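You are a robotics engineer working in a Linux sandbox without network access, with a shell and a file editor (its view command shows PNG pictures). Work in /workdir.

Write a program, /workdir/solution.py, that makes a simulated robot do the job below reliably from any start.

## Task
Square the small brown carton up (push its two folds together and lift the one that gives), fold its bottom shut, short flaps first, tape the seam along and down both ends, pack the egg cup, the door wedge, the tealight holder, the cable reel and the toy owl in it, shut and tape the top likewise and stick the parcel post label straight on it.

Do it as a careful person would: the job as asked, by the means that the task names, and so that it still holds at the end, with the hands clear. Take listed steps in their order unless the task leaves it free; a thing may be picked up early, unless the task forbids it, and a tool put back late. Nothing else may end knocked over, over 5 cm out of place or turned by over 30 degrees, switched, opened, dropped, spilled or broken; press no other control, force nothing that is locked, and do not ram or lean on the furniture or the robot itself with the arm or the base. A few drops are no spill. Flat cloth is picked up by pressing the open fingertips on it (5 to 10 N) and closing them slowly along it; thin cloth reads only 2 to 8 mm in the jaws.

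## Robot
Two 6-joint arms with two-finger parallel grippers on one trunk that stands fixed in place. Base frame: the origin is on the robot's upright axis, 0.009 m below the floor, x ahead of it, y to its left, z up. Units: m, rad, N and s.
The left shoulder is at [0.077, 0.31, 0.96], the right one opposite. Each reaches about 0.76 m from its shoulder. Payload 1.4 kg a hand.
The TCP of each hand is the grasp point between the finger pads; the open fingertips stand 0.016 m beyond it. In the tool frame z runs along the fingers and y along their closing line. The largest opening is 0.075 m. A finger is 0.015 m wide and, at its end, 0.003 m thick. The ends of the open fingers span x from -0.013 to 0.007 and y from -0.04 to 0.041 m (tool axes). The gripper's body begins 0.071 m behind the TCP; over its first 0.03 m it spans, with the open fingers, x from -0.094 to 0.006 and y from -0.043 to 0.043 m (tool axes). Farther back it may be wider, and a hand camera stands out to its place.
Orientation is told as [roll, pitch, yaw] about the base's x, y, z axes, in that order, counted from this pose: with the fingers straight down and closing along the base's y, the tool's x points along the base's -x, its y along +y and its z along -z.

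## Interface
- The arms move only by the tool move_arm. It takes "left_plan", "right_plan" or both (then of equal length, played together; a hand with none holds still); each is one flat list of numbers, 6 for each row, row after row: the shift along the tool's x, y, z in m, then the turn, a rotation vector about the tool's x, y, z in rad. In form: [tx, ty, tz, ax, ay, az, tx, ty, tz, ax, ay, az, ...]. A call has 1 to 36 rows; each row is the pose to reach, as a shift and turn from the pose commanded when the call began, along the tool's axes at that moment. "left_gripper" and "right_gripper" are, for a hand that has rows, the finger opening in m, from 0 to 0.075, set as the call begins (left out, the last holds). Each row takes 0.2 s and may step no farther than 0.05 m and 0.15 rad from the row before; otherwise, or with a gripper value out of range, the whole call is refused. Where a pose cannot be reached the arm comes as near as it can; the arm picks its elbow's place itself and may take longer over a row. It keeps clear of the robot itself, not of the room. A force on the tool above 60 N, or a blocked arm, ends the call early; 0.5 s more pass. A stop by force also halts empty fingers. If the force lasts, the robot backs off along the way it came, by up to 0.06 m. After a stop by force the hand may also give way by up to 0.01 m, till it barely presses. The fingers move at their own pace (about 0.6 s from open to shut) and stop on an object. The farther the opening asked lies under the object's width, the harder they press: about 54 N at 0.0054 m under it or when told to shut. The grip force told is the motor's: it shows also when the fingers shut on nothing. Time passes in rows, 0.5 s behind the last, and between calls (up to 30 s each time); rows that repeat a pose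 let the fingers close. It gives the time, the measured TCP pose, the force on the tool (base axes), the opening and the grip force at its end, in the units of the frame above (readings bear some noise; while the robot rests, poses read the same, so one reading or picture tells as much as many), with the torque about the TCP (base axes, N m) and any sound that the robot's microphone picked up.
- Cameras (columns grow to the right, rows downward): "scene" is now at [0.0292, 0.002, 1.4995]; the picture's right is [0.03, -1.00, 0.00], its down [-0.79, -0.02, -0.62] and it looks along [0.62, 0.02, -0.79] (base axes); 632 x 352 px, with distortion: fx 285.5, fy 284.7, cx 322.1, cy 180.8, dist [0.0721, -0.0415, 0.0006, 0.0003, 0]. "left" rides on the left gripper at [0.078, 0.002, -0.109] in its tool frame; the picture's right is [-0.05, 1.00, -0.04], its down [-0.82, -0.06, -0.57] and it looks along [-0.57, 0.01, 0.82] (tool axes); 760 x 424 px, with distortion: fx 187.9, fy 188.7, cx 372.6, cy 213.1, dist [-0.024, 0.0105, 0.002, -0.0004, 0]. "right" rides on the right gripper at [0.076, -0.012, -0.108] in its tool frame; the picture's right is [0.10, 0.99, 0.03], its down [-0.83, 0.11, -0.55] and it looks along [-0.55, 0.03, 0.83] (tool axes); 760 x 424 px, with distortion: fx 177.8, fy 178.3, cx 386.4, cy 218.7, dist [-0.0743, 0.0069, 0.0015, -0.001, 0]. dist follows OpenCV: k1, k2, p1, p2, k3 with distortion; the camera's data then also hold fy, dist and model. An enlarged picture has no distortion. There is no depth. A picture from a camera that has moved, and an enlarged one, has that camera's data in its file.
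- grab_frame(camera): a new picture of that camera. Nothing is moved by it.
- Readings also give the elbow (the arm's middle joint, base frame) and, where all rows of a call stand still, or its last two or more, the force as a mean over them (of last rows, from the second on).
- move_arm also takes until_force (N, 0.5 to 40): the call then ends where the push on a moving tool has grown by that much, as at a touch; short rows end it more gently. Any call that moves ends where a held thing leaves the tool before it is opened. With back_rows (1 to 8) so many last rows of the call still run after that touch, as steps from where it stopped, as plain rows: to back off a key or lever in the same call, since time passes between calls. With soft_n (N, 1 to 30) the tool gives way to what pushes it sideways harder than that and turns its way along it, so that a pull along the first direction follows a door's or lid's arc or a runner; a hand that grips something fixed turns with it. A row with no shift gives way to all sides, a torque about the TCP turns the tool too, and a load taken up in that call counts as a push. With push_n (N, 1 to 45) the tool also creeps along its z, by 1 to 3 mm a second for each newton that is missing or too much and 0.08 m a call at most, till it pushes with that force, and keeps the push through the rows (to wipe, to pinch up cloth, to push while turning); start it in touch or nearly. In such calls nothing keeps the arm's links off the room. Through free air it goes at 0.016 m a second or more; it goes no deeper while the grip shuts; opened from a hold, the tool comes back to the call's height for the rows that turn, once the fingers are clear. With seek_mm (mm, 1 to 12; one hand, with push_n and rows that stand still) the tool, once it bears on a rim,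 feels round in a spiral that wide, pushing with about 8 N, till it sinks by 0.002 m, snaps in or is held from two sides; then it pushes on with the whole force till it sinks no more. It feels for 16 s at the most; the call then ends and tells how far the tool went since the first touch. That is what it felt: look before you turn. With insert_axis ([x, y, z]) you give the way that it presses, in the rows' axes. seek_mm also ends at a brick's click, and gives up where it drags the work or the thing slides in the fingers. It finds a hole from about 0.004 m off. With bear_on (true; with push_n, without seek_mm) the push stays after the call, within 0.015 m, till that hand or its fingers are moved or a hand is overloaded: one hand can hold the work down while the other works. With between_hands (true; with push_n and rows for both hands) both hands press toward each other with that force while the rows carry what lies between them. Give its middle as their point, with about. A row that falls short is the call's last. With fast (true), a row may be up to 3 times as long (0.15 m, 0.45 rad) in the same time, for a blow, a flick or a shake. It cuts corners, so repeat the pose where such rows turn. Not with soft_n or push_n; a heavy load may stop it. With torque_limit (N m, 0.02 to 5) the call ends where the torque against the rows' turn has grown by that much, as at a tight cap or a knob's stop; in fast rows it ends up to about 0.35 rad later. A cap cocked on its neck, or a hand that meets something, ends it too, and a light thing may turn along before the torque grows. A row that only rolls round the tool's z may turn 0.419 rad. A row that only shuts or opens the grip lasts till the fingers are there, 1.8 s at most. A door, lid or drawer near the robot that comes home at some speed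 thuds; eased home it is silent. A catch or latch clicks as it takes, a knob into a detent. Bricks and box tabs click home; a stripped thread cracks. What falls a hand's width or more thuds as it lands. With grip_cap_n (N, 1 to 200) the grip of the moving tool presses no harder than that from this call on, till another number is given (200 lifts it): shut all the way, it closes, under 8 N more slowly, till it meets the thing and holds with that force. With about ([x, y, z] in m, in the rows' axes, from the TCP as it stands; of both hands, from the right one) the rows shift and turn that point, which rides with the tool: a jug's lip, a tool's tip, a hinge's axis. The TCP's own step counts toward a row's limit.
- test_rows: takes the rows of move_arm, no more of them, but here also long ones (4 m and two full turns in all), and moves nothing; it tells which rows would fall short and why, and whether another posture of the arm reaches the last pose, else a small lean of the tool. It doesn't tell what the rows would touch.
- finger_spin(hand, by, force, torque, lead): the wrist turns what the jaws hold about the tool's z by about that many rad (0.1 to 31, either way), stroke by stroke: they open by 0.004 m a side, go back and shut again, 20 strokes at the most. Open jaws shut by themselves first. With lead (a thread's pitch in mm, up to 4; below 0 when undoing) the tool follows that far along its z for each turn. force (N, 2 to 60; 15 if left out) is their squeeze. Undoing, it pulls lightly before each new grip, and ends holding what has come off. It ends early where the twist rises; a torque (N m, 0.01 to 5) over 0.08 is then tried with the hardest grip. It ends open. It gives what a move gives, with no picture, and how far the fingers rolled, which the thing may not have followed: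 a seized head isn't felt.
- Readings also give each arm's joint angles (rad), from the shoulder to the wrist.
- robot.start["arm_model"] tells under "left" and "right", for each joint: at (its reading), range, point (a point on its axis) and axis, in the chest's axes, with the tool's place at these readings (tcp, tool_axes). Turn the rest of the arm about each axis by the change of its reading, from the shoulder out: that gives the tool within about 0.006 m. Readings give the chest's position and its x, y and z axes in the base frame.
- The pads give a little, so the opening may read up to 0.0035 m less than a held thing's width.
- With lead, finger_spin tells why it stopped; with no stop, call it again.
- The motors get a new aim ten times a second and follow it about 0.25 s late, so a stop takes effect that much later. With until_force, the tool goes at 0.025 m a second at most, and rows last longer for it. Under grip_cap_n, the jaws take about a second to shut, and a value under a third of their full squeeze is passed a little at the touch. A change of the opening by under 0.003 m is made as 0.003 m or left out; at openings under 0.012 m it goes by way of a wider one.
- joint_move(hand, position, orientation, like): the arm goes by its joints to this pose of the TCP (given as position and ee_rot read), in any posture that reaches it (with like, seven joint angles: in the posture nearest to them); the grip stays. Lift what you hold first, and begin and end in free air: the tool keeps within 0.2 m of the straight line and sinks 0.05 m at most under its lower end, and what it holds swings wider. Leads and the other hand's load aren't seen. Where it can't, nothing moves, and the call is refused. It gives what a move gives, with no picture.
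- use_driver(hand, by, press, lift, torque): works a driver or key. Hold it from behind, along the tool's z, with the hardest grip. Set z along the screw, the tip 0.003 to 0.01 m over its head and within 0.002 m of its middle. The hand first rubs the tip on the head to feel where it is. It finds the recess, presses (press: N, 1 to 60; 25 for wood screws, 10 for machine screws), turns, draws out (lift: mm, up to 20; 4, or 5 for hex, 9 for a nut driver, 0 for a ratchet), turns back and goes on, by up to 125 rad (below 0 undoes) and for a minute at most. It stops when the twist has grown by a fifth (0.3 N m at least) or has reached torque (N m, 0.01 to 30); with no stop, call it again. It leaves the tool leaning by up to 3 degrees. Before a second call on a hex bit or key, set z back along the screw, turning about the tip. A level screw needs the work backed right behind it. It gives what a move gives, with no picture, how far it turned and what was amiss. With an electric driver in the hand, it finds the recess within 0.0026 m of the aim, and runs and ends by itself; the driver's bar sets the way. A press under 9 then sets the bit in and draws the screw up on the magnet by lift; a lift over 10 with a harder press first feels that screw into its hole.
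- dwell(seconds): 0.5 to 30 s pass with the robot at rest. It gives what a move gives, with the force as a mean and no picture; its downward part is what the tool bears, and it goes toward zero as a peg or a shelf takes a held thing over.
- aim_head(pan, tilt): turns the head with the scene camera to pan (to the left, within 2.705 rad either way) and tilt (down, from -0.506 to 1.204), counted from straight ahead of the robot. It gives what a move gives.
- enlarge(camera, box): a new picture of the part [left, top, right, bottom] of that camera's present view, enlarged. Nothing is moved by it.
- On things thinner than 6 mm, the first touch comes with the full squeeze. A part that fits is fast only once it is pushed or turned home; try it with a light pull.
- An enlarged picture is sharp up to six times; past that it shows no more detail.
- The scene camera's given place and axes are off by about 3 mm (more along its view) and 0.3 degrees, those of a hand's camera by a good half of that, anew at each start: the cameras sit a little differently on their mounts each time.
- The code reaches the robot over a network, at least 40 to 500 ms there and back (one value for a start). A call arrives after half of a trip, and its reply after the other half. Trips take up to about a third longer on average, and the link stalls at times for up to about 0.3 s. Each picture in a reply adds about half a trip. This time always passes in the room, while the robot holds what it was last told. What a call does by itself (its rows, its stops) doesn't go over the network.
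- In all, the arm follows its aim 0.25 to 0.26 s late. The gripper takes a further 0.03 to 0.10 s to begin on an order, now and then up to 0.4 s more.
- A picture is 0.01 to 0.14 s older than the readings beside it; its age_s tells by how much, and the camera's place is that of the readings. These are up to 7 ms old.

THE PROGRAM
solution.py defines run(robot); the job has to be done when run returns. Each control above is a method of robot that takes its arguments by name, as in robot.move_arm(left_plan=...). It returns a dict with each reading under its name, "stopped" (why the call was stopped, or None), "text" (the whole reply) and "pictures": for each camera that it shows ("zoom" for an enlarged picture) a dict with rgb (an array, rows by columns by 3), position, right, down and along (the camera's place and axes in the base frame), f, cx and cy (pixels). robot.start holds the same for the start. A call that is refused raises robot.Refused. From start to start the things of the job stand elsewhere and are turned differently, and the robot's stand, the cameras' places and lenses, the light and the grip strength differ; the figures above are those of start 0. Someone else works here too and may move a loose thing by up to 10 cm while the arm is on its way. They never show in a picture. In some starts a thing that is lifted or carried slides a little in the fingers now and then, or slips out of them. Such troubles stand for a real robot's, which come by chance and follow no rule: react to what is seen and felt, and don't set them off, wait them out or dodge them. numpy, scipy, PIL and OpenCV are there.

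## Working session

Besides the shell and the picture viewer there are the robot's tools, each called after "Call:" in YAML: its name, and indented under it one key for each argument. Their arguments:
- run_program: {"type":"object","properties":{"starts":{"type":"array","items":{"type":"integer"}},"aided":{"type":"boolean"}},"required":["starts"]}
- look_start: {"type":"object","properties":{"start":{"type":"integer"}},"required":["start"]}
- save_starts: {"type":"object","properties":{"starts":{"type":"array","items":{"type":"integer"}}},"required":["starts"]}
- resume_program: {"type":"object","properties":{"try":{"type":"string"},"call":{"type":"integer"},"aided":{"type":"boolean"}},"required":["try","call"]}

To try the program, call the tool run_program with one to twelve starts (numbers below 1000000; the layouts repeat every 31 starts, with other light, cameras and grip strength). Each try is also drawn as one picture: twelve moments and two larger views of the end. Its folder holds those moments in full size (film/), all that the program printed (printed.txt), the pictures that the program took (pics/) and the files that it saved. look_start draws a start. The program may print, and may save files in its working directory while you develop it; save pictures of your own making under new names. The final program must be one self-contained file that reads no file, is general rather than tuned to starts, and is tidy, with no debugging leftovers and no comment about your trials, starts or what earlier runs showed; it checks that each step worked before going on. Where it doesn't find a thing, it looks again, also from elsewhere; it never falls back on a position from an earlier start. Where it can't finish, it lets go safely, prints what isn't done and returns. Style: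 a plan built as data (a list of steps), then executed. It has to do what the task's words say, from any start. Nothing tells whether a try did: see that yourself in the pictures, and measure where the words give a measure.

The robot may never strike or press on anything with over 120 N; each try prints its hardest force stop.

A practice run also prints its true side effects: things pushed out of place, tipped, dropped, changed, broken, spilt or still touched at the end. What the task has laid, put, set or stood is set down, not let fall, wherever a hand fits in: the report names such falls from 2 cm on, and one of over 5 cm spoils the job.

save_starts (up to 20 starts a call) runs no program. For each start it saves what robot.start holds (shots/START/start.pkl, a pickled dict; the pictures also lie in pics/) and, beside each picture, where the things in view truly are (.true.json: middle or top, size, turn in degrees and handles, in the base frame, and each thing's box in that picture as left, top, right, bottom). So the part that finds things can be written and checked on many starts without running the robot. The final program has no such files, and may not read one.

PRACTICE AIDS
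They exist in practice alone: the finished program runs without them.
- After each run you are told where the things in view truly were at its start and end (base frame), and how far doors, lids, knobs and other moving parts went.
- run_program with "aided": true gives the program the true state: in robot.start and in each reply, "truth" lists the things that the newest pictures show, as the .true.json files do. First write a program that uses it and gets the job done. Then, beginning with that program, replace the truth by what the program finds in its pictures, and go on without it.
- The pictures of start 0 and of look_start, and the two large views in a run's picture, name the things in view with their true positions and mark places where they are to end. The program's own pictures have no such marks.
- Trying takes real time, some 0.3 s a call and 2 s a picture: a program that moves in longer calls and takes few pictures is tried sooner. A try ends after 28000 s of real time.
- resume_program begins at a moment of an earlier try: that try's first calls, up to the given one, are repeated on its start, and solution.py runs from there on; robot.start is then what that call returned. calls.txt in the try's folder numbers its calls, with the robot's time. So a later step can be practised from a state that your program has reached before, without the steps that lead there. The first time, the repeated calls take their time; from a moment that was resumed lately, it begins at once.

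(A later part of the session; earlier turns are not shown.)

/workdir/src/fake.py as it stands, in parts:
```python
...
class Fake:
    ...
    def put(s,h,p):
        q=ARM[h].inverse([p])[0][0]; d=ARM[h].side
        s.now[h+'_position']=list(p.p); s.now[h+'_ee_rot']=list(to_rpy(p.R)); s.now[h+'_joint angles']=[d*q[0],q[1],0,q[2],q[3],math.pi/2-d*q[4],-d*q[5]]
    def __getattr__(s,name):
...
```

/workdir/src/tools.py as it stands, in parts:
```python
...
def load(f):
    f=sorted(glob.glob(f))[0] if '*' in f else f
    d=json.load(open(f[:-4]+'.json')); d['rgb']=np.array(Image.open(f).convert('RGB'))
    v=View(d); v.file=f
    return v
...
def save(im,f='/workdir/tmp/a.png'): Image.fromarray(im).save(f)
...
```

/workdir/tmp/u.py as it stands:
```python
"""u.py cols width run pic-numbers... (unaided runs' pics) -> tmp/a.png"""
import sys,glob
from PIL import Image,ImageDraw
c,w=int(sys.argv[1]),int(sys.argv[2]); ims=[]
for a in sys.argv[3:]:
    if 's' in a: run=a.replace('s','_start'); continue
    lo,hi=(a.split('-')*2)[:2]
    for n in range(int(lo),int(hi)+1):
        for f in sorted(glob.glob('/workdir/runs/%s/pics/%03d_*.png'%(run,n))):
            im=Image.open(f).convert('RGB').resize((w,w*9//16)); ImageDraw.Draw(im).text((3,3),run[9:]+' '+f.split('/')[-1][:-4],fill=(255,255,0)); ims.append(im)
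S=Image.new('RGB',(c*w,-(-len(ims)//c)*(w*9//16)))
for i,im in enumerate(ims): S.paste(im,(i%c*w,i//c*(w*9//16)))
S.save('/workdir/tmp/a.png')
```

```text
truly, at the start (base frame, m): small brown carton middle [0.351, -0.098, 0.746], turned -98.0 degrees; egg cup middle [0.352, 0.22, 0.771], turned 21.0 degrees; small brown carton inside top [0.306, -0.092, 0.823], turned -98.0 degrees; door wedge middle [0.406, 0.273, 0.764], turned -23.0 degrees; tealight holder middle [0.427, 0.113, 0.764], turned -125.0 degrees; cable reel middle [0.438, 0.178, 0.762], turned -116.0 degrees; toy owl middle [0.334, 0.115, 0.769], turned 112.0 degrees; parcel post label middle [0.641, -0.017, 0.82], turned -82.0 degrees; order tray middle [0.386, 0.199, 0.752], turned 176.0 degrees; small brown carton left bottom flap middle [0.271, -0.051, 0.753], turned to 0.0 degrees (shut 90.0, open 0.0); small brown carton front bottom flap middle [0.263, -0.086, 0.746], turned to 0.0 degrees (shut 90.0, open 0.0); small brown carton left wall middle [0.355, -0.063, 0.753], turned to 2.0 degrees (shut 90.0, open 0.0); small brown carton back bottom flap middle [0.242, -0.234, 0.755], turned to 0.0 degrees (shut 90.0, open 0.0); small brown carton back wall middle [0.33, -0.246, 0.755], turned to 178.0 degrees (shut 90.0, open 0.0); small brown carton left top flap middle [0.439, -0.074, 0.753], turned to 0.0 degrees (shut 90.0, open 0.0); small brown carton front top flap middle [0.439, -0.11, 0.746], turned to 0.0 degrees (shut 90.0, open 0.0)
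truly, at the end (base frame, m): small brown carton middle [0.469, -0.191, 0.797], turned -91.0 degrees; parcel post label middle [0.366, -0.197, 0.851], turned -180.0 degrees; blue tape gun middle [0.425, -0.534, 0.773], turned -53.0 degrees; small brown carton right wall middle [0.39, -0.301, 0.797], turned to 89.6 degrees (shut 90.0, open 0.0); small brown carton right top flap middle [0.391, -0.263, 0.844], turned to 90.0 degrees (shut 90.0, open 0.0); small brown carton back wall middle [0.315, -0.188, 0.797], turned to 90.4 degrees (shut 90.0, open 0.0); small brown carton back top flap middle [0.354, -0.189, 0.847], turned to 90.3 degrees (shut 90.0, open 0.0)
truly, parts that move: small brown carton left bottom flap turns from 90 (shut) to 0 (open) degrees: 0 at the start, -1.2 to 144 on the way, 89.7 at the end; small brown carton front bottom flap turns from 90 (shut) to 0 (open) degrees: 0 at the start, -1.2 to 90.4 on the way, 90 at the end; small brown carton left wall turns from 90 (shut) to 0 (open) degrees: 2 at the start, 2 to 135 on the way, 89.6 at the end; small brown carton back bottom flap turns from 90 (shut) to 0 (open) degrees: 0 at the start, -16.4 to 90.4 on the way, 90 at the end; small brown carton back wall turns from 90 (shut) to 0 (open) degrees: 178 at the start, 45 to 178 on the way, 90.4 at the end; small brown carton left top flap turns from 90 (shut) to 0 (open) degrees: 0 at the start, 0 to 141.6 on the way, 90 at the end; small brown carton front top flap turns from 90 (shut) to 0 (open) degrees: 0 at the start, -1.4 to 90.4 on the way, 89.7 at the end; small brown carton back top flap turns from 90 (shut) to 0 (open) degrees: 0 at the start, -21.6 to 90.5 on the way, 90.3 at the end
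pack the tealight holder: the tealight holder has been moved
tape the top seam from the other end: the move was stopped: stopped in row 6 (right hand): the held thing left the tool; the commanded pose is now the measured one
The parcel is packed, taped and labelled.

start 1139: the program ran to its end; ended at 2779 s after 895 calls; force stops 0; side effects: none; picture: runs/077_start1139/film.png
truly, at the start (base frame, m): small brown carton middle [0.488, -0.156, 0.739], turned -108.0 degrees; egg cup middle [0.573, 0.132, 0.761], turned -161.0 degrees; small brown carton inside top [0.446, -0.142, 0.816], turned -108.0 degrees; door wedge middle [0.49, 0.158, 0.756], turned 135.0 degrees; tealight holder middle [0.637, 0.215, 0.758], turned -145.0 degrees; cable reel middle [0.537, 0.188, 0.753], turned 13.0 degrees; toy owl middle [0.658, 0.153, 0.761], turned 85.0 degrees; parcel post label middle [0.754, -0.112, 0.812], turned -123.0 degrees; blue tape gun middle [0.483, -0.524, 0.766], turned -22.0 degrees; order tray middle [0.566, 0.157, 0.745], turned -77.0 degrees; small brown carton right bottom flap middle [0.35, -0.305, 0.741], turned to -0.0 degrees (shut 90.0, open 0.0); small brown carton back wall middle [0.442, -0.298, 0.748], turned to 178.0 degrees (shut 90.0, open 0.0); small brown carton back bottom flap middle [0.357, -0.271, 0.748], turned to 0.0 degrees (shut 90.0, open 0.0); small brown carton back top flap middle [0.526, -0.326, 0.748], turned to 0.0 degrees (shut 90.0, open 0.0); small brown carton left bottom flap middle [0.418, -0.096, 0.745], turned to 0.0 degrees (shut 90.0, open 0.0); small brown carton front bottom flap middle [0.404, -0.128, 0.739], turned to 0.0 degrees (shut 90.0, open 0.0)
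truly, at the end (base frame, m): small brown carton inside top [0.405, -0.19, 0.745], turned -83.0 degrees; toy owl middle [0.367, -0.237, 0.764], turned -81.0 degrees; parcel post label middle [0.382, -0.187, 0.842], turned 6.0 degrees; small brown carton right top flap middle [0.414, -0.262, 0.836], turned to 90.0 degrees (shut 90.0, open 0.0); small brown carton right wall middle [0.418, -0.3, 0.79], turned to 90.0 degrees (shut 90.0, open 0.0); small brown carton back wall middle [0.329, -0.198, 0.789], turned to 90.0 degrees (shut 90.0, open 0.0); small brown carton back top flap middle [0.367, -0.194, 0.84], turned to 90.3 degrees (shut 90.0, open 0.0)
truly, parts that move: small brown carton right bottom flap turns from 90 (shut) to 0 (open) degrees: -0 at the start, -0.1 to 143.3 on the way, 89.7 at the end; small brown carton back wall turns from 90 (shut) to 0 (open) degrees: 178 at the start, 45 to 178 on the way, 90 at the end; small brown carton back bottom flap turns from 90 (shut) to 0 (open) degrees: 0 at the start, -17.8 to 90.8 on the way, 90 at the end; small brown carton back top flap turns from 90 (shut) to 0 (open) degrees: 0 at the start, -9.4 to 90.5 on the way, 90.3 at the end; small brown carton left bottom flap turns from 90 (shut) to 0 (open) degrees: 0 at the start, -0.3 to 162.7 on the way, 89.7 at the end; small brown carton front bottom flap turns from 90 (shut) to 0 (open) degrees: 0 at the start, -1.5 to 90.6 on the way, 90 at the end; small brown carton left wall turns from 90 (shut) to 0 (open) degrees: 2 at the start, 2 to 135 on the way, 90 at the end; small brown carton left top flap turns from 90 (shut) to 0 (open) degrees: 0 at the start, -0.2 to 138.6 on the way, 90 at the end
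tape the bottom seam from one end: the move was stopped: stopped in row 9 (right hand): the held thing left the tool; the commanded pose is now the measured one
tape the bottom seam from one end: the move was stopped: stopped in row 7 (right hand): the held thing left the tool; the commanded pose is now the measured one
tape the bottom seam from the other end: the move was stopped: stopped in row 20 (right hand): the held thing left the tool; the commanded pose is now the measured one
put the tape gun back: the move was stopped: stopped in row 16 (right hand): the held thing left the tool; the commanded pose is now the measured one
The parcel is packed, taped and labelled.

start 1145: the program ran to its end; ended at 2690 s after 776 calls; force stops 0; side effects: none; picture: runs/077_start1145/film.png
truly, at the start (base frame, m): small brown carton middle [0.419, -0.26, 0.733], turned -90.0 degrees; egg cup middle [0.476, -0.035, 0.758], turned -42.0 degrees; small brown carton inside top [0.374, -0.26, 0.81], turned -90.0 degrees; door wedge middle [0.589, 0.042, 0.751], turned -61.0 degrees; tealight holder middle [0.511, 0.079, 0.75], turned -79.0 degrees; cable reel middle [0.539, 0.008, 0.747], turned 138.0 degrees; toy owl middle [0.458, 0.04, 0.754], turned -49.0 degrees; parcel post label middle [0.643, -0.214, 0.806], turned -94.0 degrees; small brown carton left bottom flap middle [0.334, -0.225, 0.739], turned to 0.0 degrees (shut 90.0, open 0.0); small brown carton front bottom flap middle [0.33, -0.26, 0.733], turned to 0.0 degrees (shut 90.0, open 0.0); small brown carton left wall middle [0.419, -0.225, 0.739], turned to 2.0 degrees (shut 90.0, open 0.0); small brown carton back bottom flap middle [0.329, -0.41, 0.742], turned to 0.0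 degrees (shut 90.0, open 0.0); small brown carton left top flap middle [0.504, -0.225, 0.739], turned to 0.0 degrees (shut 90.0, open 0.0); small brown carton back wall middle [0.418, -0.41, 0.742], turned to 178.0 degrees (shut 90.0, open 0.0); small brown carton front top flap middle [0.508, -0.261, 0.733], turned to 0.0 degrees (shut 90.0, open 0.0); small brown carton back top flap middle [0.507, -0.41, 0.742], turned to 0.0 degrees (shut 90.0, open 0.0)
truly, at the end (base frame, m): small brown carton middle [0.445, -0.228, 0.784], turned -89.0 degrees; tealight holder middle [0.396, -0.289, 0.754], turned -104.0 degrees; cable reel middle [0.386, -0.168, 0.75], turned 175.0 degrees; toy owl middle [0.326, -0.274, 0.757], turned -147.0 degrees; parcel post label middle [0.388, -0.22, 0.836], turned 2.0 degrees; small brown carton right top flap middle [0.369, -0.303, 0.83], turned to 89.9 degrees (shut 90.0, open 0.0); small brown carton right wall middle [0.37, -0.341, 0.784], turned to 89.7 degrees (shut 90.0, open 0.0); small brown carton back top flap middle [0.329, -0.23, 0.834], turned to 90.2 degrees (shut 90.0, open 0.0); small brown carton back wall middle [0.291, -0.231, 0.783], turned to 90.3 degrees (shut 90.0, open 0.0); blue tape gun middle [0.427, -0.647, 0.76], turned -3.0 degrees
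truly, parts that move: small brown carton left bottom flap turns from 90 (shut) to 0 (open) degrees: 0 at the start, -0.8 to 144 on the way, 89.7 at the end; small brown carton front bottom flap turns from 90 (shut) to 0 (open) degrees: 0 at the start, -1.9 to 90.3 on the way, 90 at the end; small brown carton left wall turns from 90 (shut) to 0 (open) degrees: 2 at the start, 2 to 135 on the way, 89.7 at the end; small brown carton back bottom flap turns from 90 (shut) to 0 (open) degrees: 0 at the start, -8 to 90.4 on the way, 90 at the end; small brown carton left top flap turns from 90 (shut) to 0 (open) degrees: 0 at the start, -0.9 to 134.8 on the way, 89.9 at the end; small brown carton back wall turns from 90 (shut) to 0 (open) degrees: 178 at the start, 45 to 178 on the way, 90.3 at the end; small brown carton front top flap turns from 90 (shut) to 0 (open) degrees: 0 at the start, -1.5 to 90.2 on the way, 90.2 at the end; small brown carton back top flap turns from 90 (shut) to 0 (open) degrees: 0 at the start, -5.2 to 90.4 on the way, 90.2 at the end
The parcel is packed, taped and labelled.
```

```bash
cd /workdir; ls runs/077_start1134/pics | grep png | sort -n | awk -F_ '$1>=230 && $1<=400' | sed 's/.png//;s/_zoom/z/' | tr '\n' ' '; python3 tmp/u.py 5 380 077s1134 262-345
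```

```text
236z 241z 264z 265z 266z 268_right 278_right 279z 280z 282z 286z 288z 290z 303z 305_right 307z 310z 314z 319z 323z 327z 330z 334z 338z 342z 346z 350z 355z 359z 363z 367z 370z 375z 379z 383z 384z 387z 391z 394z 399z 
```

View /workdir/tmp/a.png

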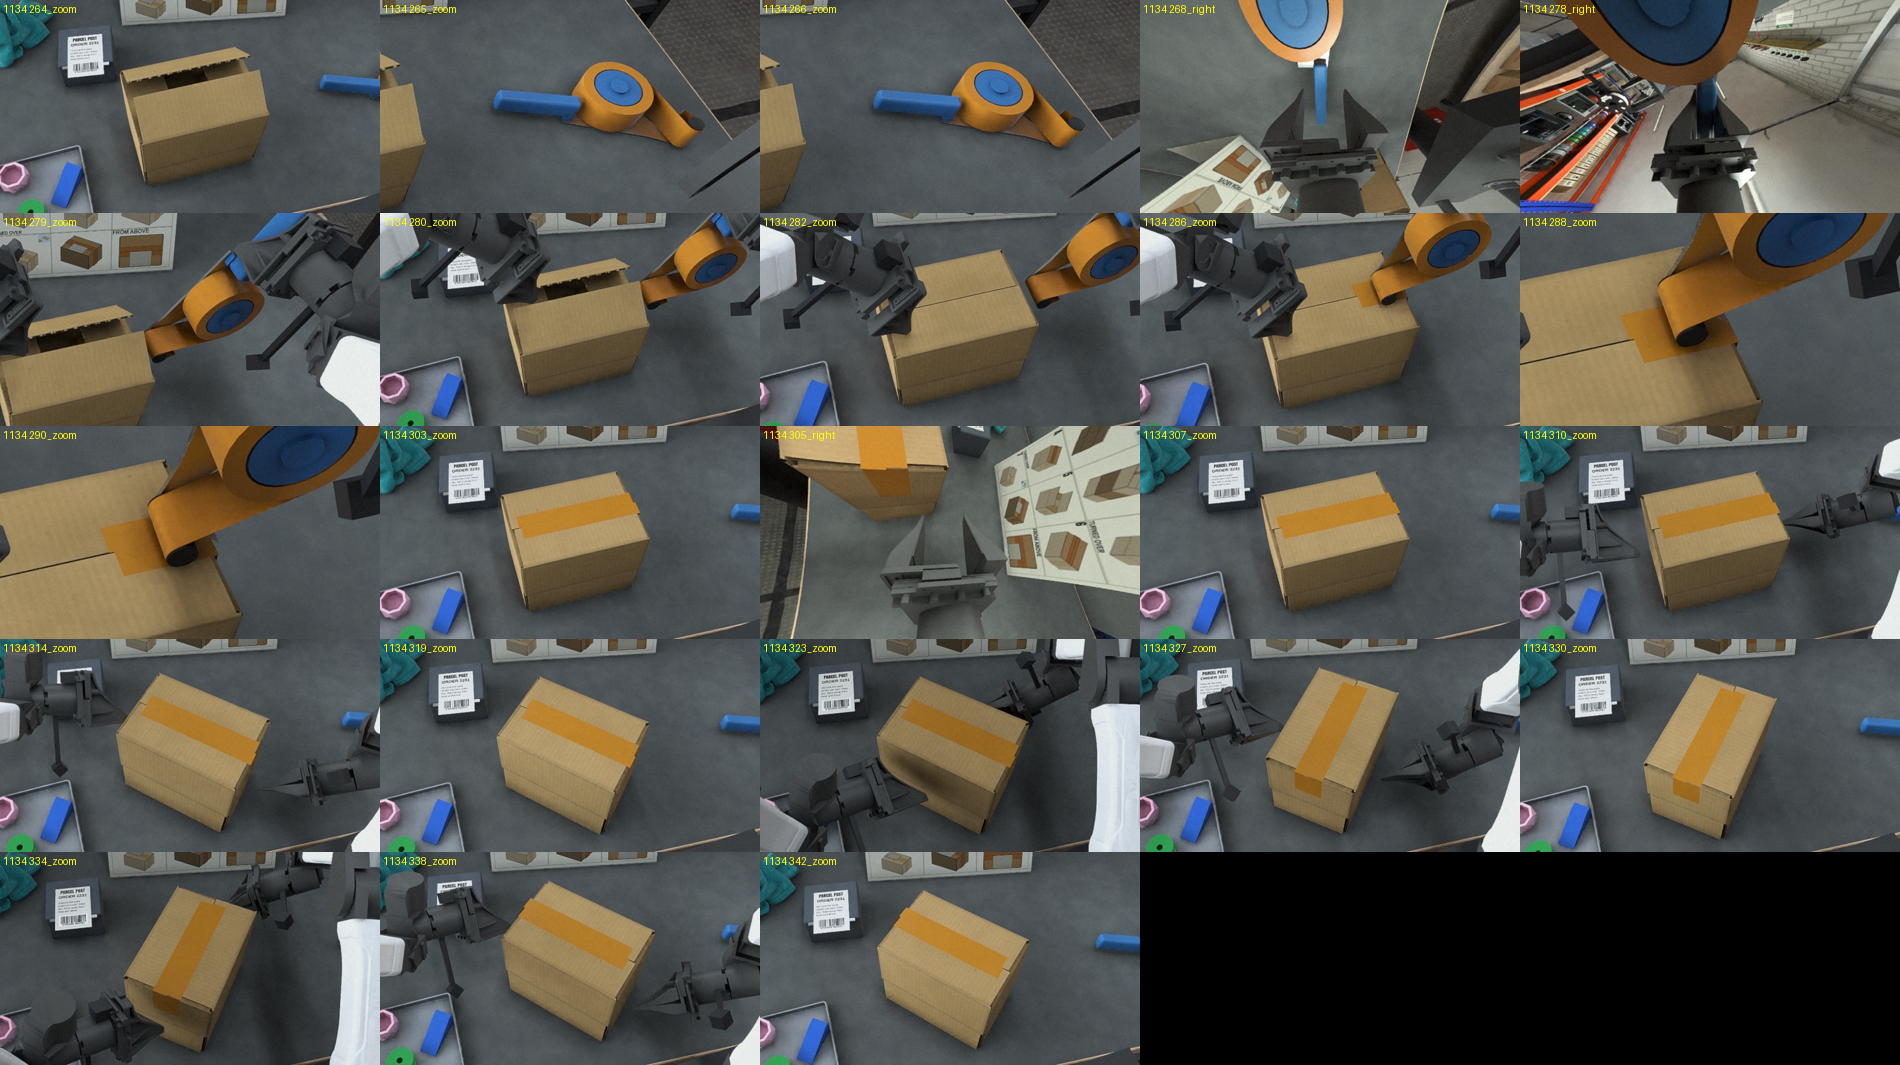

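```bash
cd /workdir && awk '/^def put_gun_back/{f=1} f' src/tape.py | sed -n '14,200p'; grep -n -A12 "^def taped" src/*.py | cut -d- -f3- | cut -c1-170
```

```text
    bench.taken['right'] = bench.gun * Pose(grasp.p, TAPING.toward(grasp, 0.4).R)
    require(grasp.angle_to(TAPING) < 10 * DEG and norm(grasp.p - TAPING.p) < 0.018, 'the tape gun has slid in the hand')
    return grasp


def holding_shut(lid, height, force, turn, tilt):
    """The left hand with a fingertip on each long flap."""
    toward = rot(UP, turn * DEG) @ lid.R[:, 0]
    return Aim(fingertips(lid.at(-0.068, 0, height), leaning(toward, tilt * DEG), -toward), -force * UP)


def rolling(lid, grasp, along, height, lean, push=0.0, press=0.0):
    """The right hand with the roller's axle at this place over the seam. The wrist's play draws it aside as it presses."""
    way, across = -lid.R[:, 0], lid.R[:, 1]
    x = rot(-across, lean * DEG) @ -UP
    R = np.column_stack([x, np.cross(x, across), -across])
    gun = Pose(lid.at(along, 0.003 + press / 1000, height) - R @ ROLLER, R)
    return Aim(gun * grasp, push * way - press * UP, grasp.local(ROLLER))


def follow_lid(bench, lid):
    """Sees where the carton, held shut, has been pushed to; its lid should be about here."""
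    carton = bench.carton.folded(dict.fromkeys(range(4), 90))
    carton = carton.at(lid * carton.lid().inv() * carton.pose)
    seen, share = fit_carton(bench.view_of(carton.pose.p, 0.42), bench.level, carton)
    log('held', np.round(lid.local(seen.lid().at([(-.11, 0, 0), (.11, 0, 0)])).ravel() * 1000), '%.2f' % share)  # DEV
    bench.expect(carton.at(seen.pose) if share > 0.4 else carton, bench.shapes[-1])
    return bench.carton.lid()


def press_shut(bench, hold):
    rig, carton, lid = bench.rig, bench.carton, bench.carton.lid()
    stages = [(0.045, 0), (0.03, 10), (0.002, 18), (0.002, 25)] if carton.flaps[1, NEAR] < 80 * DEG else [(0.002, 0), (0.002, 23)]
    rig.move({'left': [holding_shut(lid, *stage, *hold) for stage in stages]}, step=0.01, rest=1)
    state(bench, ('holding', np.round(lid.local(rig.pose('left').at(TIP)), 4)))  # DEV
    require(lid.local(rig.pose('left').at(TIP))[2] < 0.025, 'the flaps do not go down')


def half_raised(bench):
    """The hand with the gun halfway between lying and taping, low over the table and as far inside its edge as the arm allows."""
    hand = (bench.gun_rest * TAPING).toward(rolling(bench.carton.lid(), TAPING, 0.2, 0, -25), 0.4)
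    roller = bench.table.local(hand.at(TAPING.local(ROLLER)))
    poses = [hand.moved(bench.table.R @ vec(inward, 0, 0.065 - roller[2])) for inward in np.linspace(np.clip(0.13 - roller[0], 0, 0.13), -0.03, 12)]
    return poses[np.minimum(bench.rig.arm['right'].inverse(poses)[1], 0.06).argmax()]


def lay_strip(bench):
    """The left hand holds the flaps shut while the gun rolls up the right end and along the seam, past its middle."""
    rig, lid = bench.rig, bench.carton.lid()
    wall, corner, push = Carton.LENGTH / 2 + Carton.BOARD + ROLLER_RADIUS, 0.103, 6.5
    hold, _ = choose(rig, 'left', {(turn, tilt): turn / 60 + (tilt - 40) ** 2 / 200 for turn in (0, 10, 20, 30) for tilt in range(35, 66, 5)},
                     lambda *o: [holding_shut(lid, height, 0, *o) for height in (0.075, 0)], 0.06, None, ('carton', 'arm'))
    bring(rig, {'left': holding_shut(lid, 0.075, 0, *hold), 'right': rolling(lid, TAPING, wall + 0.025, -0.032, -25)}, {'left': 0.06, 'right': None})
    grasp = present_grasp(bench)
    bench.confirm_carton()
    press_shut(bench, hold)
    lid, held = follow_lid(bench, lid), rig.aim['left']

    def roll(*stages):
        """Gives where the roller gets to. The left hand takes up most of its push."""
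        aims = [rolling(lid * Pose(bench.lane * LEFT), grasp, *stage) for stage in stages]
        rig.move({'right': aims, 'left': [Aim(held, held.force - aim.force * (0.65, 0.65, 0)) for aim in aims]}, step=0.008, turn=0.06, rest=2)
        state(bench, np.round(lid.local((rig.pose('right') * grasp.inv()).at(ROLLER)), 4))  # DEV
        return lid.local(rig.pose('right').at(grasp.local(ROLLER)))

    for stages in ([(wall, -0.034, -25), (wall, -0.034, -25, push)], [(wall, -0.06, -25, push)]):
        lid = lid * Pose(np.clip(roll(*stages)[0] - wall, -0.02, 0.01) * AHEAD)
    roll((wall, -0.006, -25, push), (wall - 0.003, 0.006, -25, 3), (wall - 0.01, 0.02, -20), (corner, 0.02, -10))
    felt, lid = lid, follow_lid(bench, lid)
    corner -= np.clip(felt.local(lid.p)[0] - 0.005, 0, 0.012) + 0.001 * bench.attempt
    for _ in range(3):
        along, _, height = roll((corner, 0.016, -5), (corner, ROLLER_RADIUS, 0), (corner, ROLLER_RADIUS, 0, 1, push + 1.5))
        require(height > -0.01, 'the roller has slipped off the edge')
        aside = see_ribbon(bench.view_of(lid.at(corner, 0, 0), 0.2), bench.level, lid * Pose([along, 0, 2 * ROLLER_RADIUS]))
        log('aside %.0f lane %.0f' % (1000 * aside, 1000 * bench.lane))  # DEV
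        bench.lane = np.clip(bench.lane - 0.8 * aside, -0.02, 0.02)
        if abs(aside) < 0.006:
            break
    roll((-0.03, ROLLER_RADIUS, 0, 1, push + 1.5))
    roll((-0.03, 0.03, -5), (-0.01, 0.145, -25))
    rig.move({'left': [eased(held), eased(held, 0.07)]}, step=0.012)


def tape_end(bench):
    """Tapes the right end and its half of the seam, and looks at the strip from the head and the right hand."""
    rig = bench.rig
    rig.park()
    lay_gun_ready(bench)
    set_carton(bench, bench.spot, ACROSS, 0.035)
    rig.park()
    take_gun(bench, TAPING)
    rig.travel('right', half_raised(bench))
    lay_strip(bench)
    rig.travel('right', half_raised(bench))
    lay_down(bench, 'right', bench.gun_rest * TAPING)
    rig.park()
    carton = bench.find_carton()
    lid = carton.lid()
    require(taped(bench.view, bench.level, lid, np.outer(np.linspace(-0.005, 0.105, 12), AHEAD)).all(), 'the tape has not stuck all along the seam')
    end = vec(*[(Carton.LENGTH / 2 + Carton.BOARD, 0, -z) for z in (0.013, 0.021, 0.029, 0.037)])
    close = bench.hand_view('right', lid.at(np.vstack([end + y * LEFT for y in (-0.07, -0.02, 0, 0.02, 0.07)])), unit(lid.R[:, 0] + UP), carton.panels())
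    rig.park()
    require(taped(close, bench.level, lid, end).all(), 'the tape has not stuck to the end')
src/find.py:390:def taped(view, level, lid, points):
    """At which of these points, in the lid's axes, there is tape, which is of a deeper colour than the card on both sides."""
    saturation = cv2.GaussianBlur(shades(view, level)[..., 1], (0, 0), 1.5)
    on, beside = (trace(view, saturation, lid.at(points[:, None] + np.outer((-aside, aside), LEFT))) for aside in (0.007, 0.055))
    log('tape', np.round(on.max(1) - np.median(beside.max(1)), 2))  # DEV
    return on.max(1) > np.median(beside.max(1)) + 0.1


def see_quarter_turns(view, level, carton):
    """How far the half taped carton has been turned over, which its outline does not tell: on top is tape, plain card or its dark inside."""
    corners = np.vstack([box.corners() for box in carton.panels()])
    top = level_pose(*(corners.min(0) + corners.max(0))[:2] / 2, level + 0.17, bearing(carton.pose.R[:, 0]))
    points = top.at([(x, y, 0) for x in np.linspace(-0.08, 0.08, 17) for y in np.linspace(-0.045, 0.045, 19)])
```

View /workdir/runs/077_start1125/film.png

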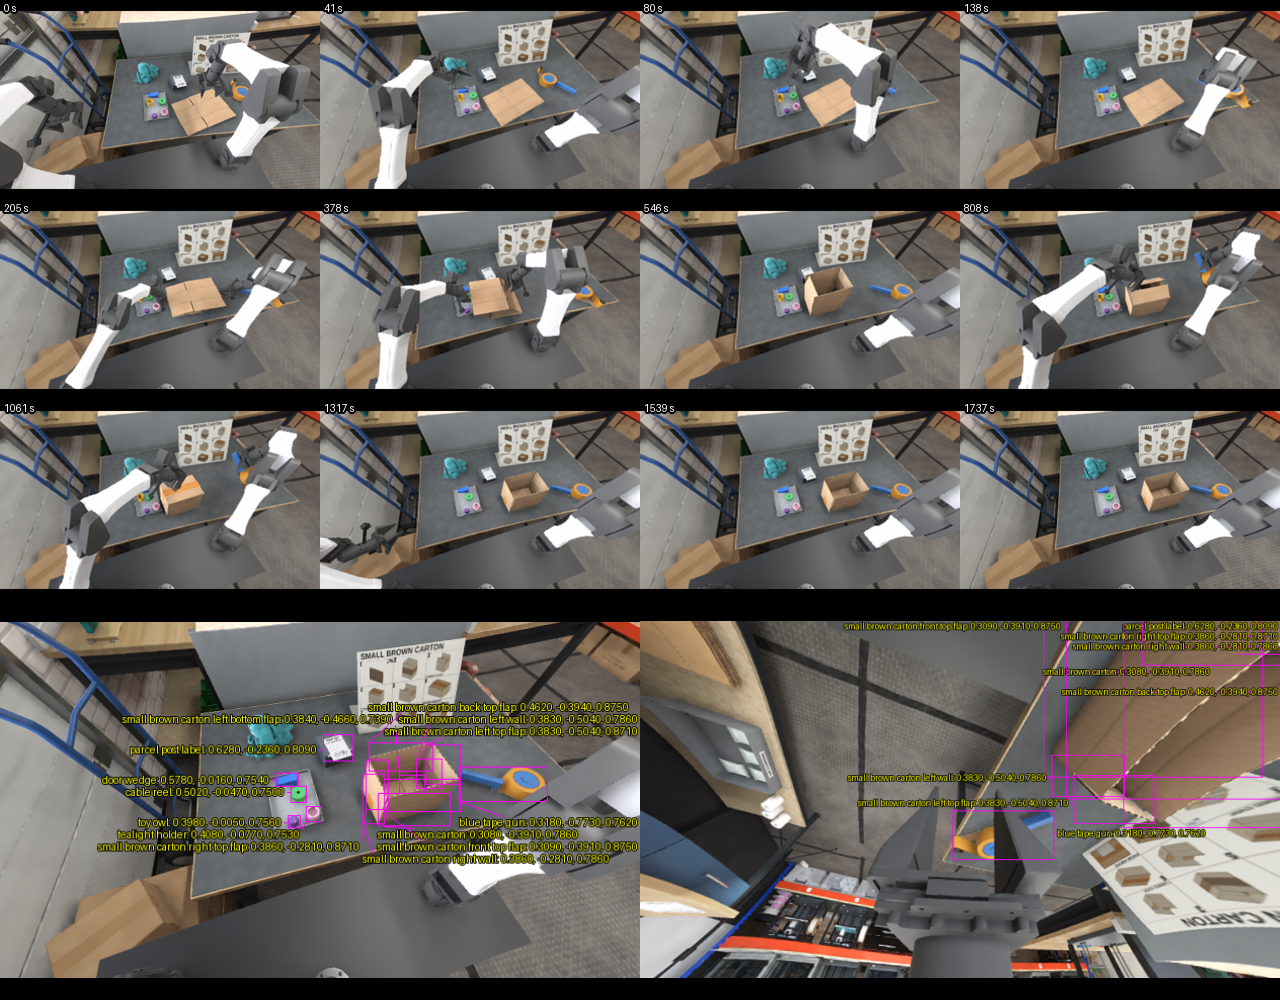

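```bash
cd /workdir && cat > tmp/w.py <<'E'
"""w.py run x y z half from to: crops round a world point from the run's zoom pics"""
import sys,glob,json,numpy as np
from PIL import Image,ImageDraw
run=sys.argv[1].replace('s','_start'); P=np.array(list(map(float,sys.argv[2:5]))); half=float(sys.argv[5]); lo,hi=int(sys.argv[6]),int(sys.argv[7]); w=int(sys.argv[8]) if len(sys.argv)>8 else 150
ims=[]
for n in range(lo,hi+1):
    for f in glob.glob('/workdir/runs/%s/pics/%03d_zoom.png'%(run,n)):
        d=json.load(open(f[:-4]+'.json')); v=P-np.array(d['position']); z=v@d['along']
        u,t=d['cx']+d['f']*(v@d['right'])/z,d['cy']+d['f']*(v@d['down'])/z; r=d['f']*half/z; im=Image.open(f).convert('RGB')
        if -r/3<u<im.width+r/3 and -r/3<t<im.height+r/3:
            im=im.crop((u-r,t-r,u+r,t+r)).resize((w,w)); ImageDraw.Draw(im).text((3,3),str(n),fill=(255,255,0)); ims.append(im)
c=min(len(ims),1500//w); S=Image.new('RGB',(c*w,-(-len(ims)//c)*w))
for i,im in enumerate(ims): S.paste(im,(i%c*w,i//c*w))
S.save('/workdir/tmp/a.png')
E
ls runs/077_start1125/pics | grep -c json; python3 tmp/w.py 077s1125 0.5 -0.03 0.76 0.14 200 480
```

```text
200
```

View /workdir/tmp/a.png

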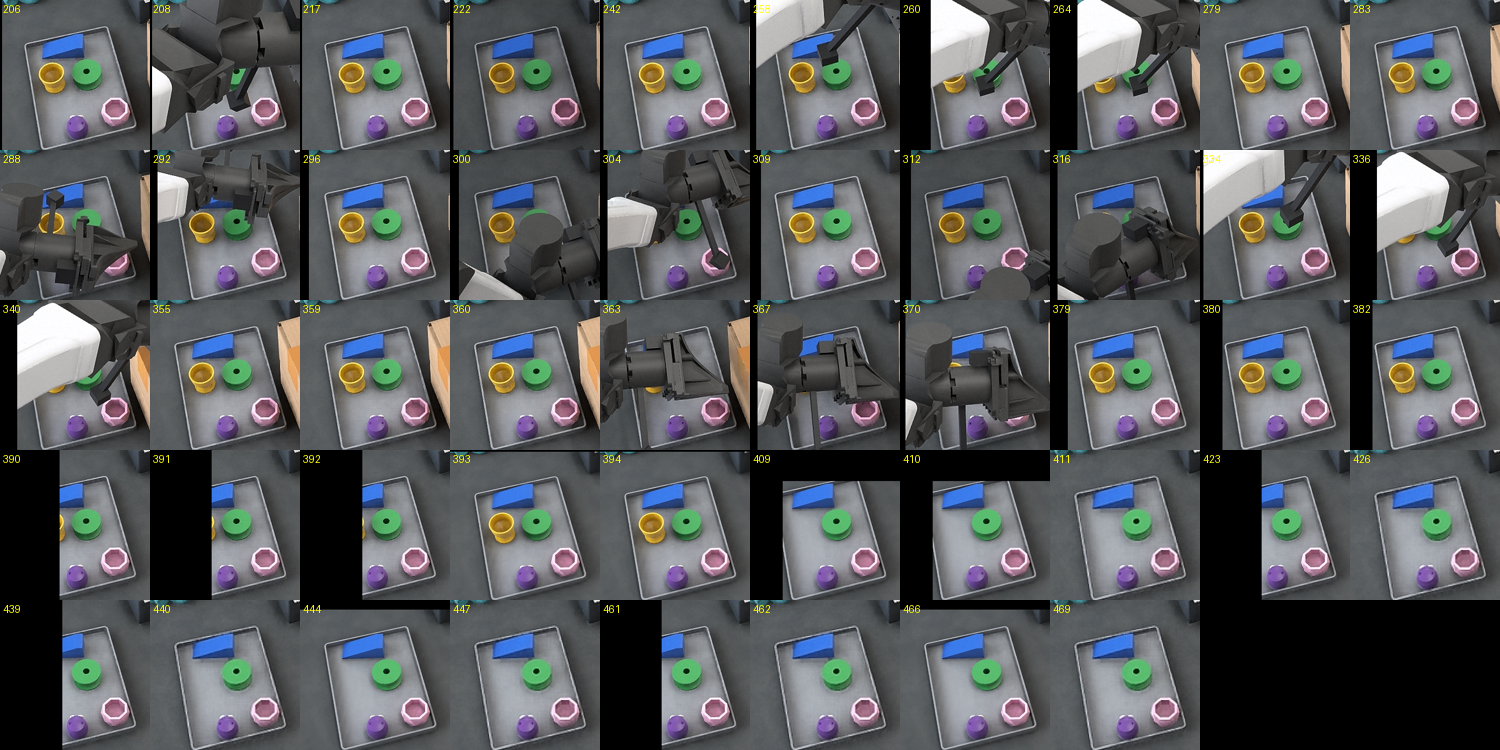

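```bash
cd /workdir && python3 tmp/u.py 3 560 077s1125 394-424; sed -n '44,150p' src/pack.py
```

```text
def pass_over(bench, name):
    """The hand that reaches a thing better sets it down where the right one can take it for packing."""
    rig, item = bench.rig, bench.items[name]
    yaws, others = grip_yaws(bench, name, item)
    spot = bench.free_spot(bench.packing_spot + (0.01, 0.22), 0.07, 0.06, [name])
    hold = SLOTS[name][3], item.half[1] - item.half[0]

    def set_down(turn):
        return Box(level_pose(*spot, bench.level + item.half[2], turn * DEG), item.half)

    def best(hand, options, pose):
        return choose(rig, hand, options, lambda *o: [pose(*o), pose(*o).moved(0.07 * UP)], 0.075,
                      [others + rig.obstacles['table'] + [bench.tray]] * 2, ('table', 'tray', 'arm', *ITEMS))

    grips = {(yaw, tilt, roll, *hold): abs(tilt - 15) / 100 + abs(roll) / 30 + yaws[yaw]
             for yaw in yaws for tilt in range(-20, 56, 6) for roll in range(-40, 41, 10)}
    picks = {hand: best(hand, grips, lambda *o: gripping(item, *o)) for hand in HANDS}
    hand = 'right' if picks['right'][1] < picks['left'][1] - 0.4 else 'left'
    grip = picks[hand][0]
    (turn,), _ = best(hand, {(turn - grip[0],): grip_for_packing(bench, name, set_down(turn))[1] for turn in range(45, 256, 15)},
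                      lambda turn: gripping(set_down(turn), *grip))
    log('pass over', hand, grip[:3], np.round([picks[h][1] for h in HANDS], 2))  # DEV
    take_item(bench, hand, name, *grip)
    lay_down(bench, hand, gripping(set_down(turn), *grip))
    rig.park()


def way_in(bench, pose):
    """Poses that lead down to this one in the carton, keeping the hand off its flaps as far as there is room."""
    rig, carton = bench.rig, bench.carton
    middles, radii = (part[Arm.TOOL] for part in rig.balls('right', rig.arm['right'].inverse([pose])[0][0]))
    local, inner = carton.pose.local(middles), vec(Carton.LENGTH, Carton.WIDTH) / 2
    way = []
    for lift, margins in ((0.2, (.03, .03)), (0.16, (.03, .03)), (0.125, (.02, .03)), (0.09, (.02, .02)), (0.06, (.02, .01))):
        low = local[:, 2] - radii + min(lift, 0.16) < Carton.HEIGHT / 2 + Carton.FLAP + 0.02
        least = margins - inner - (local[low, :2] - radii[low, None]).min(0)
        most = inner - margins - (local[low, :2] + radii[low, None]).max(0)
        shift = np.where(least < most, np.clip(0, least, most), (least + most) / 2)
        way.append(pose.moved(carton.pose.R @ np.r_[shift, lift]))
    return way + [pose.moved(0.045 * UP), pose.moved(-0.003 * UP)]


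def put_in(bench, name):
    rig, carton, half = bench.rig, bench.carton, bench.items[name].half
    x, y, tilt, _, lean = SLOTS[name]
    slot = Box(Pose(np.r_[carton.pose.at(x, y, 0)[:2], bench.level + 0.008 + half[2]], carton.lid().R), half)
    way = way_in(bench, gripping(slot, 180 * (x > 0), tilt).turned(carton.pose.R[:, 0], lean * DEG))
    rig.travel('right', way[0])
    bench.confirm_carton()
    bench.confirm_load('right')
    gone = way[:1]
    try:
        for pose in way[1:]:
            rig.move({'right': pose}, step=0.012, rest=1)
            state(bench, np.round((rig.pose('right').p - pose.p) * 1000))  # DEV
            require(rig.pose('right').p[2] < pose.p[2] + 0.018, 'the hand has caught on the carton')
            gone.append(pose)
        rig.grip('right', min(0.075, rig.width('right') + 0.012))
        bench.let_go('right', way[-1])
    finally:
        rig.move({'right': gone[::-1]}, step=0.015)


def is_packed(bench, name):
    """Whether the right hand's camera sees the thing in the carton."""
    carton = bench.carton
    floor = carton.pose.at([(x, y, -0.02) for x in (-0.07, 0, 0.07) for y in (-0.04, 0.04)])
    view = bench.hand_view('right', floor, UP, carton.panels())
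    bench.rig.park()
    colour = DEEP_YELLOW if ITEMS[name][0] is YELLOW else ITEMS[name][0]
    found = patches(view, opened(coloured(view, bench.level, colour), 3), floor[0, 2], 0.0003, 0.008)
    log('packed?', name, [(np.round(carton.pose.local(p.pose.p)[:2], 3), round(p.area, 4)) for p in found], true_item(bench, name))  # DEV
    return any(np.all(np.abs(carton.pose.local(patch.pose.p)[:2]) < (0.115, 0.08)) for patch in found)


def pack(bench, name):
    if not bench.attempt or see_item(bench.overview(), bench.level, name, bench.floor) or not is_packed(bench, name):
        set_carton(bench, bench.packing_spot, ACROSS, 0.035)
        bench.rig.park()
        if bench.attempt:
            bench.find_tray(bench.tray.pose.p)
        grip, cost = grip_for_packing(bench, name, bench.find_item(name))
        if cost > 0.6 or bench.attempt and bench.tray.distance(bench.items[name].pose.p) < 0.03:
            pass_over(bench, name)
            grip, cost = grip_for_packing(bench, name, bench.find_item(name))
        bench.find_carton()
        take_item(bench, 'right', name, *grip)
        put_in(bench, name)
        require(is_packed(bench, name), 'the %s is not to be seen in the carton' % name)
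    del bench.items[name]
    bench.rig.obstacles.pop(name, None)
    bench.find_carton()
```

View /workdir/tmp/a.png

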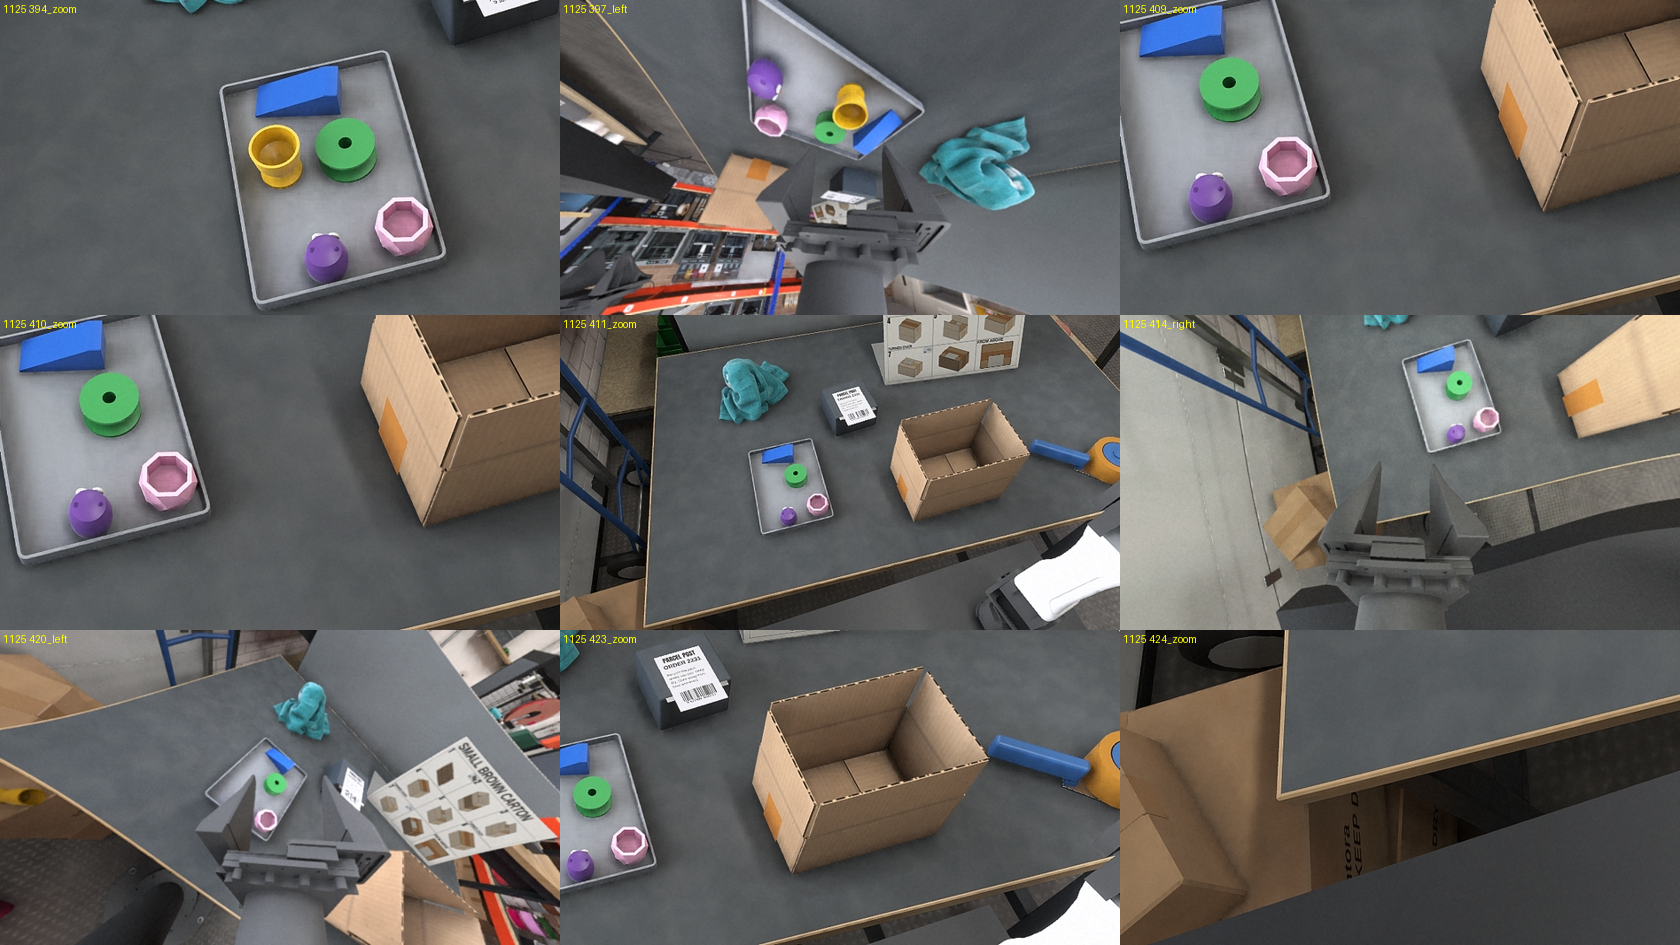

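```bash
cd /workdir && grep -h "pass over" tmp/fake9/log.txt | cut -c1-120; sed -n '1,43p' src/pack.py; python3 - <<'E'
import json,glob
for n in (397,409):
    d=json.load(open(glob.glob('/workdir/runs/077_start1125/pics/%d_*.json'%n)[0])); print(n,{k:d[k] for k in d if k in('clock','time','position','along','age_s')})
E
sed -n '366,392p' runs/077_start1125/calls.txt | tr '\n' ';'
```

```text
pass over left (120, 22, 0) [0.08 0.13]
pass over right (160, 34, 0) [2.88 1.52]
pass over left (135, 16, 0) [1.07 1.01]
from tape import *  # LOCAL

# ---------------------------------------------------------------- packing

# Where each thing goes on the carton's floor; the tilt along the carton at which the hand fits in with it there;
# how high over its foot the fingertips can still hold it; the lean across the carton that keeps the wrist off the far flap.
SLOTS = {'egg cup': (0.005, -0.008, 0, 0.014, 5), 'door wedge': (0.053, 0.034, 30, 0.013, 9),
         'tealight holder': (-0.056, -0.031, 32, 0.008, -3), 'cable reel': (0.058, -0.031, 32, 0.012, -3),
         'toy owl': (-0.04, 0.038, 22, 0.011, 10)}


def gripping(item, yaw, tilt, roll=0, height=0.009, along=0.0):
    """The hand on a thing from above, tilted toward its camera's side, which faces this yaw in the thing's axes."""
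    side = item.pose.R @ heading(yaw * DEG)
    R = rot(side, roll * DEG) @ axes(leaning(-side, tilt * DEG), side)
    height = max(height - 0.015 * abs(R[2, 1]), 0.001 + abs(R[2, 1]) * (item.half[1] + 0.004))
    return Pose(item.pose.at(along, 0, height - 0.016 * R[2, 2] - item.half[2]), R)


def grip_yaws(bench, name, item):
    """The sides that a thing can be taken from, each with how little room the fingertips have there."""
    yaws, others = {}, [box for other, box in bench.items.items() if other != name]
    long = item.half[0] > 1.5 * item.half[1]
    for yaw in (-20, 0, 20, 160, 180, 200) if long else range(0, 360, 15):
        tips = item.pose.at(np.outer((-1, 1), (item.half[1] + 0.014) * heading((yaw + 90) * DEG)))
        gaps = [np.maximum(box.distance(tips), norm((tips - box.pose.p)[:, :2]) - box.half[0]).min() for box in others]
        insets = (bench.tray.half - np.abs(bench.tray.pose.local(tips)))[:, :2].min(1)
        gaps.append(max(0, insets.min() - 0.009, -insets.max() - 0.003))
        yaws[yaw] = min(shortfall(min(gaps), 0.012), 2) + (0.3 if long and yaw % 180 else 0)
    return yaws, others


def grip_for_packing(bench, name, item):
    """The right hand's best side for a thing, at the tilt that it is packed with, and its cost."""
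    tilt, (yaws, others) = SLOTS[name][2], grip_yaws(bench, name, item)
    return choose(bench.rig, 'right', {(yaw, tilt): cost for yaw, cost in yaws.items()},
                  lambda *o: [gripping(item, *o), gripping(item, *o).moved(0.07 * UP)], 0.075, [others] * 2, ('table', 'tray', 'arm', *ITEMS))


def take_item(bench, hand, name, *grip):
    take_up(bench, hand, name, lambda hand=None: bench.find_item(name, hand), lambda item: gripping(item, *grip),
            2 * bench.items[name].half[1], 14)

397 {'position': [0.4455, 0.115, 0.9217], 'along': [0.3774, -0.7796, -0.4997], 'age_s': 0.036}
409 {'position': [0.0205, -0.0206, 1.4926], 'along': [0.5147, -0.1594, -0.8424], 'age_s': 0.033}
366 1239.3 s move_arm;367 1248.0 s move_arm;368 1250.0 s move_arm;369 1250.3 s grab_frame;370 1258.5 s move_arm;371 1260.5 s move_arm;372 1260.8 s enlarge;373 1261.4 s enlarge;374 1261.9 s enlarge;375 1262.3 s enlarge;376 1271.1 s move_arm;377 1271.4 s grab_frame;378 1279.7 s move_arm;379 1283.8 s move_arm;380 1284.2 s grab_frame;381 1288.7 s move_arm;382 1292.1 s move_arm;383 1292.4 s grab_frame;384 1295.4 s move_arm;385 1296.4 s move_arm;386 1297.5 s joint_move;387 1298.5 s joint_move;388 1298.8 s enlarge;389 1299.3 s enlarge;390 1304.6 s move_arm;391 1304.9 s grab_frame;392 1309.9 s move_arm;
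```

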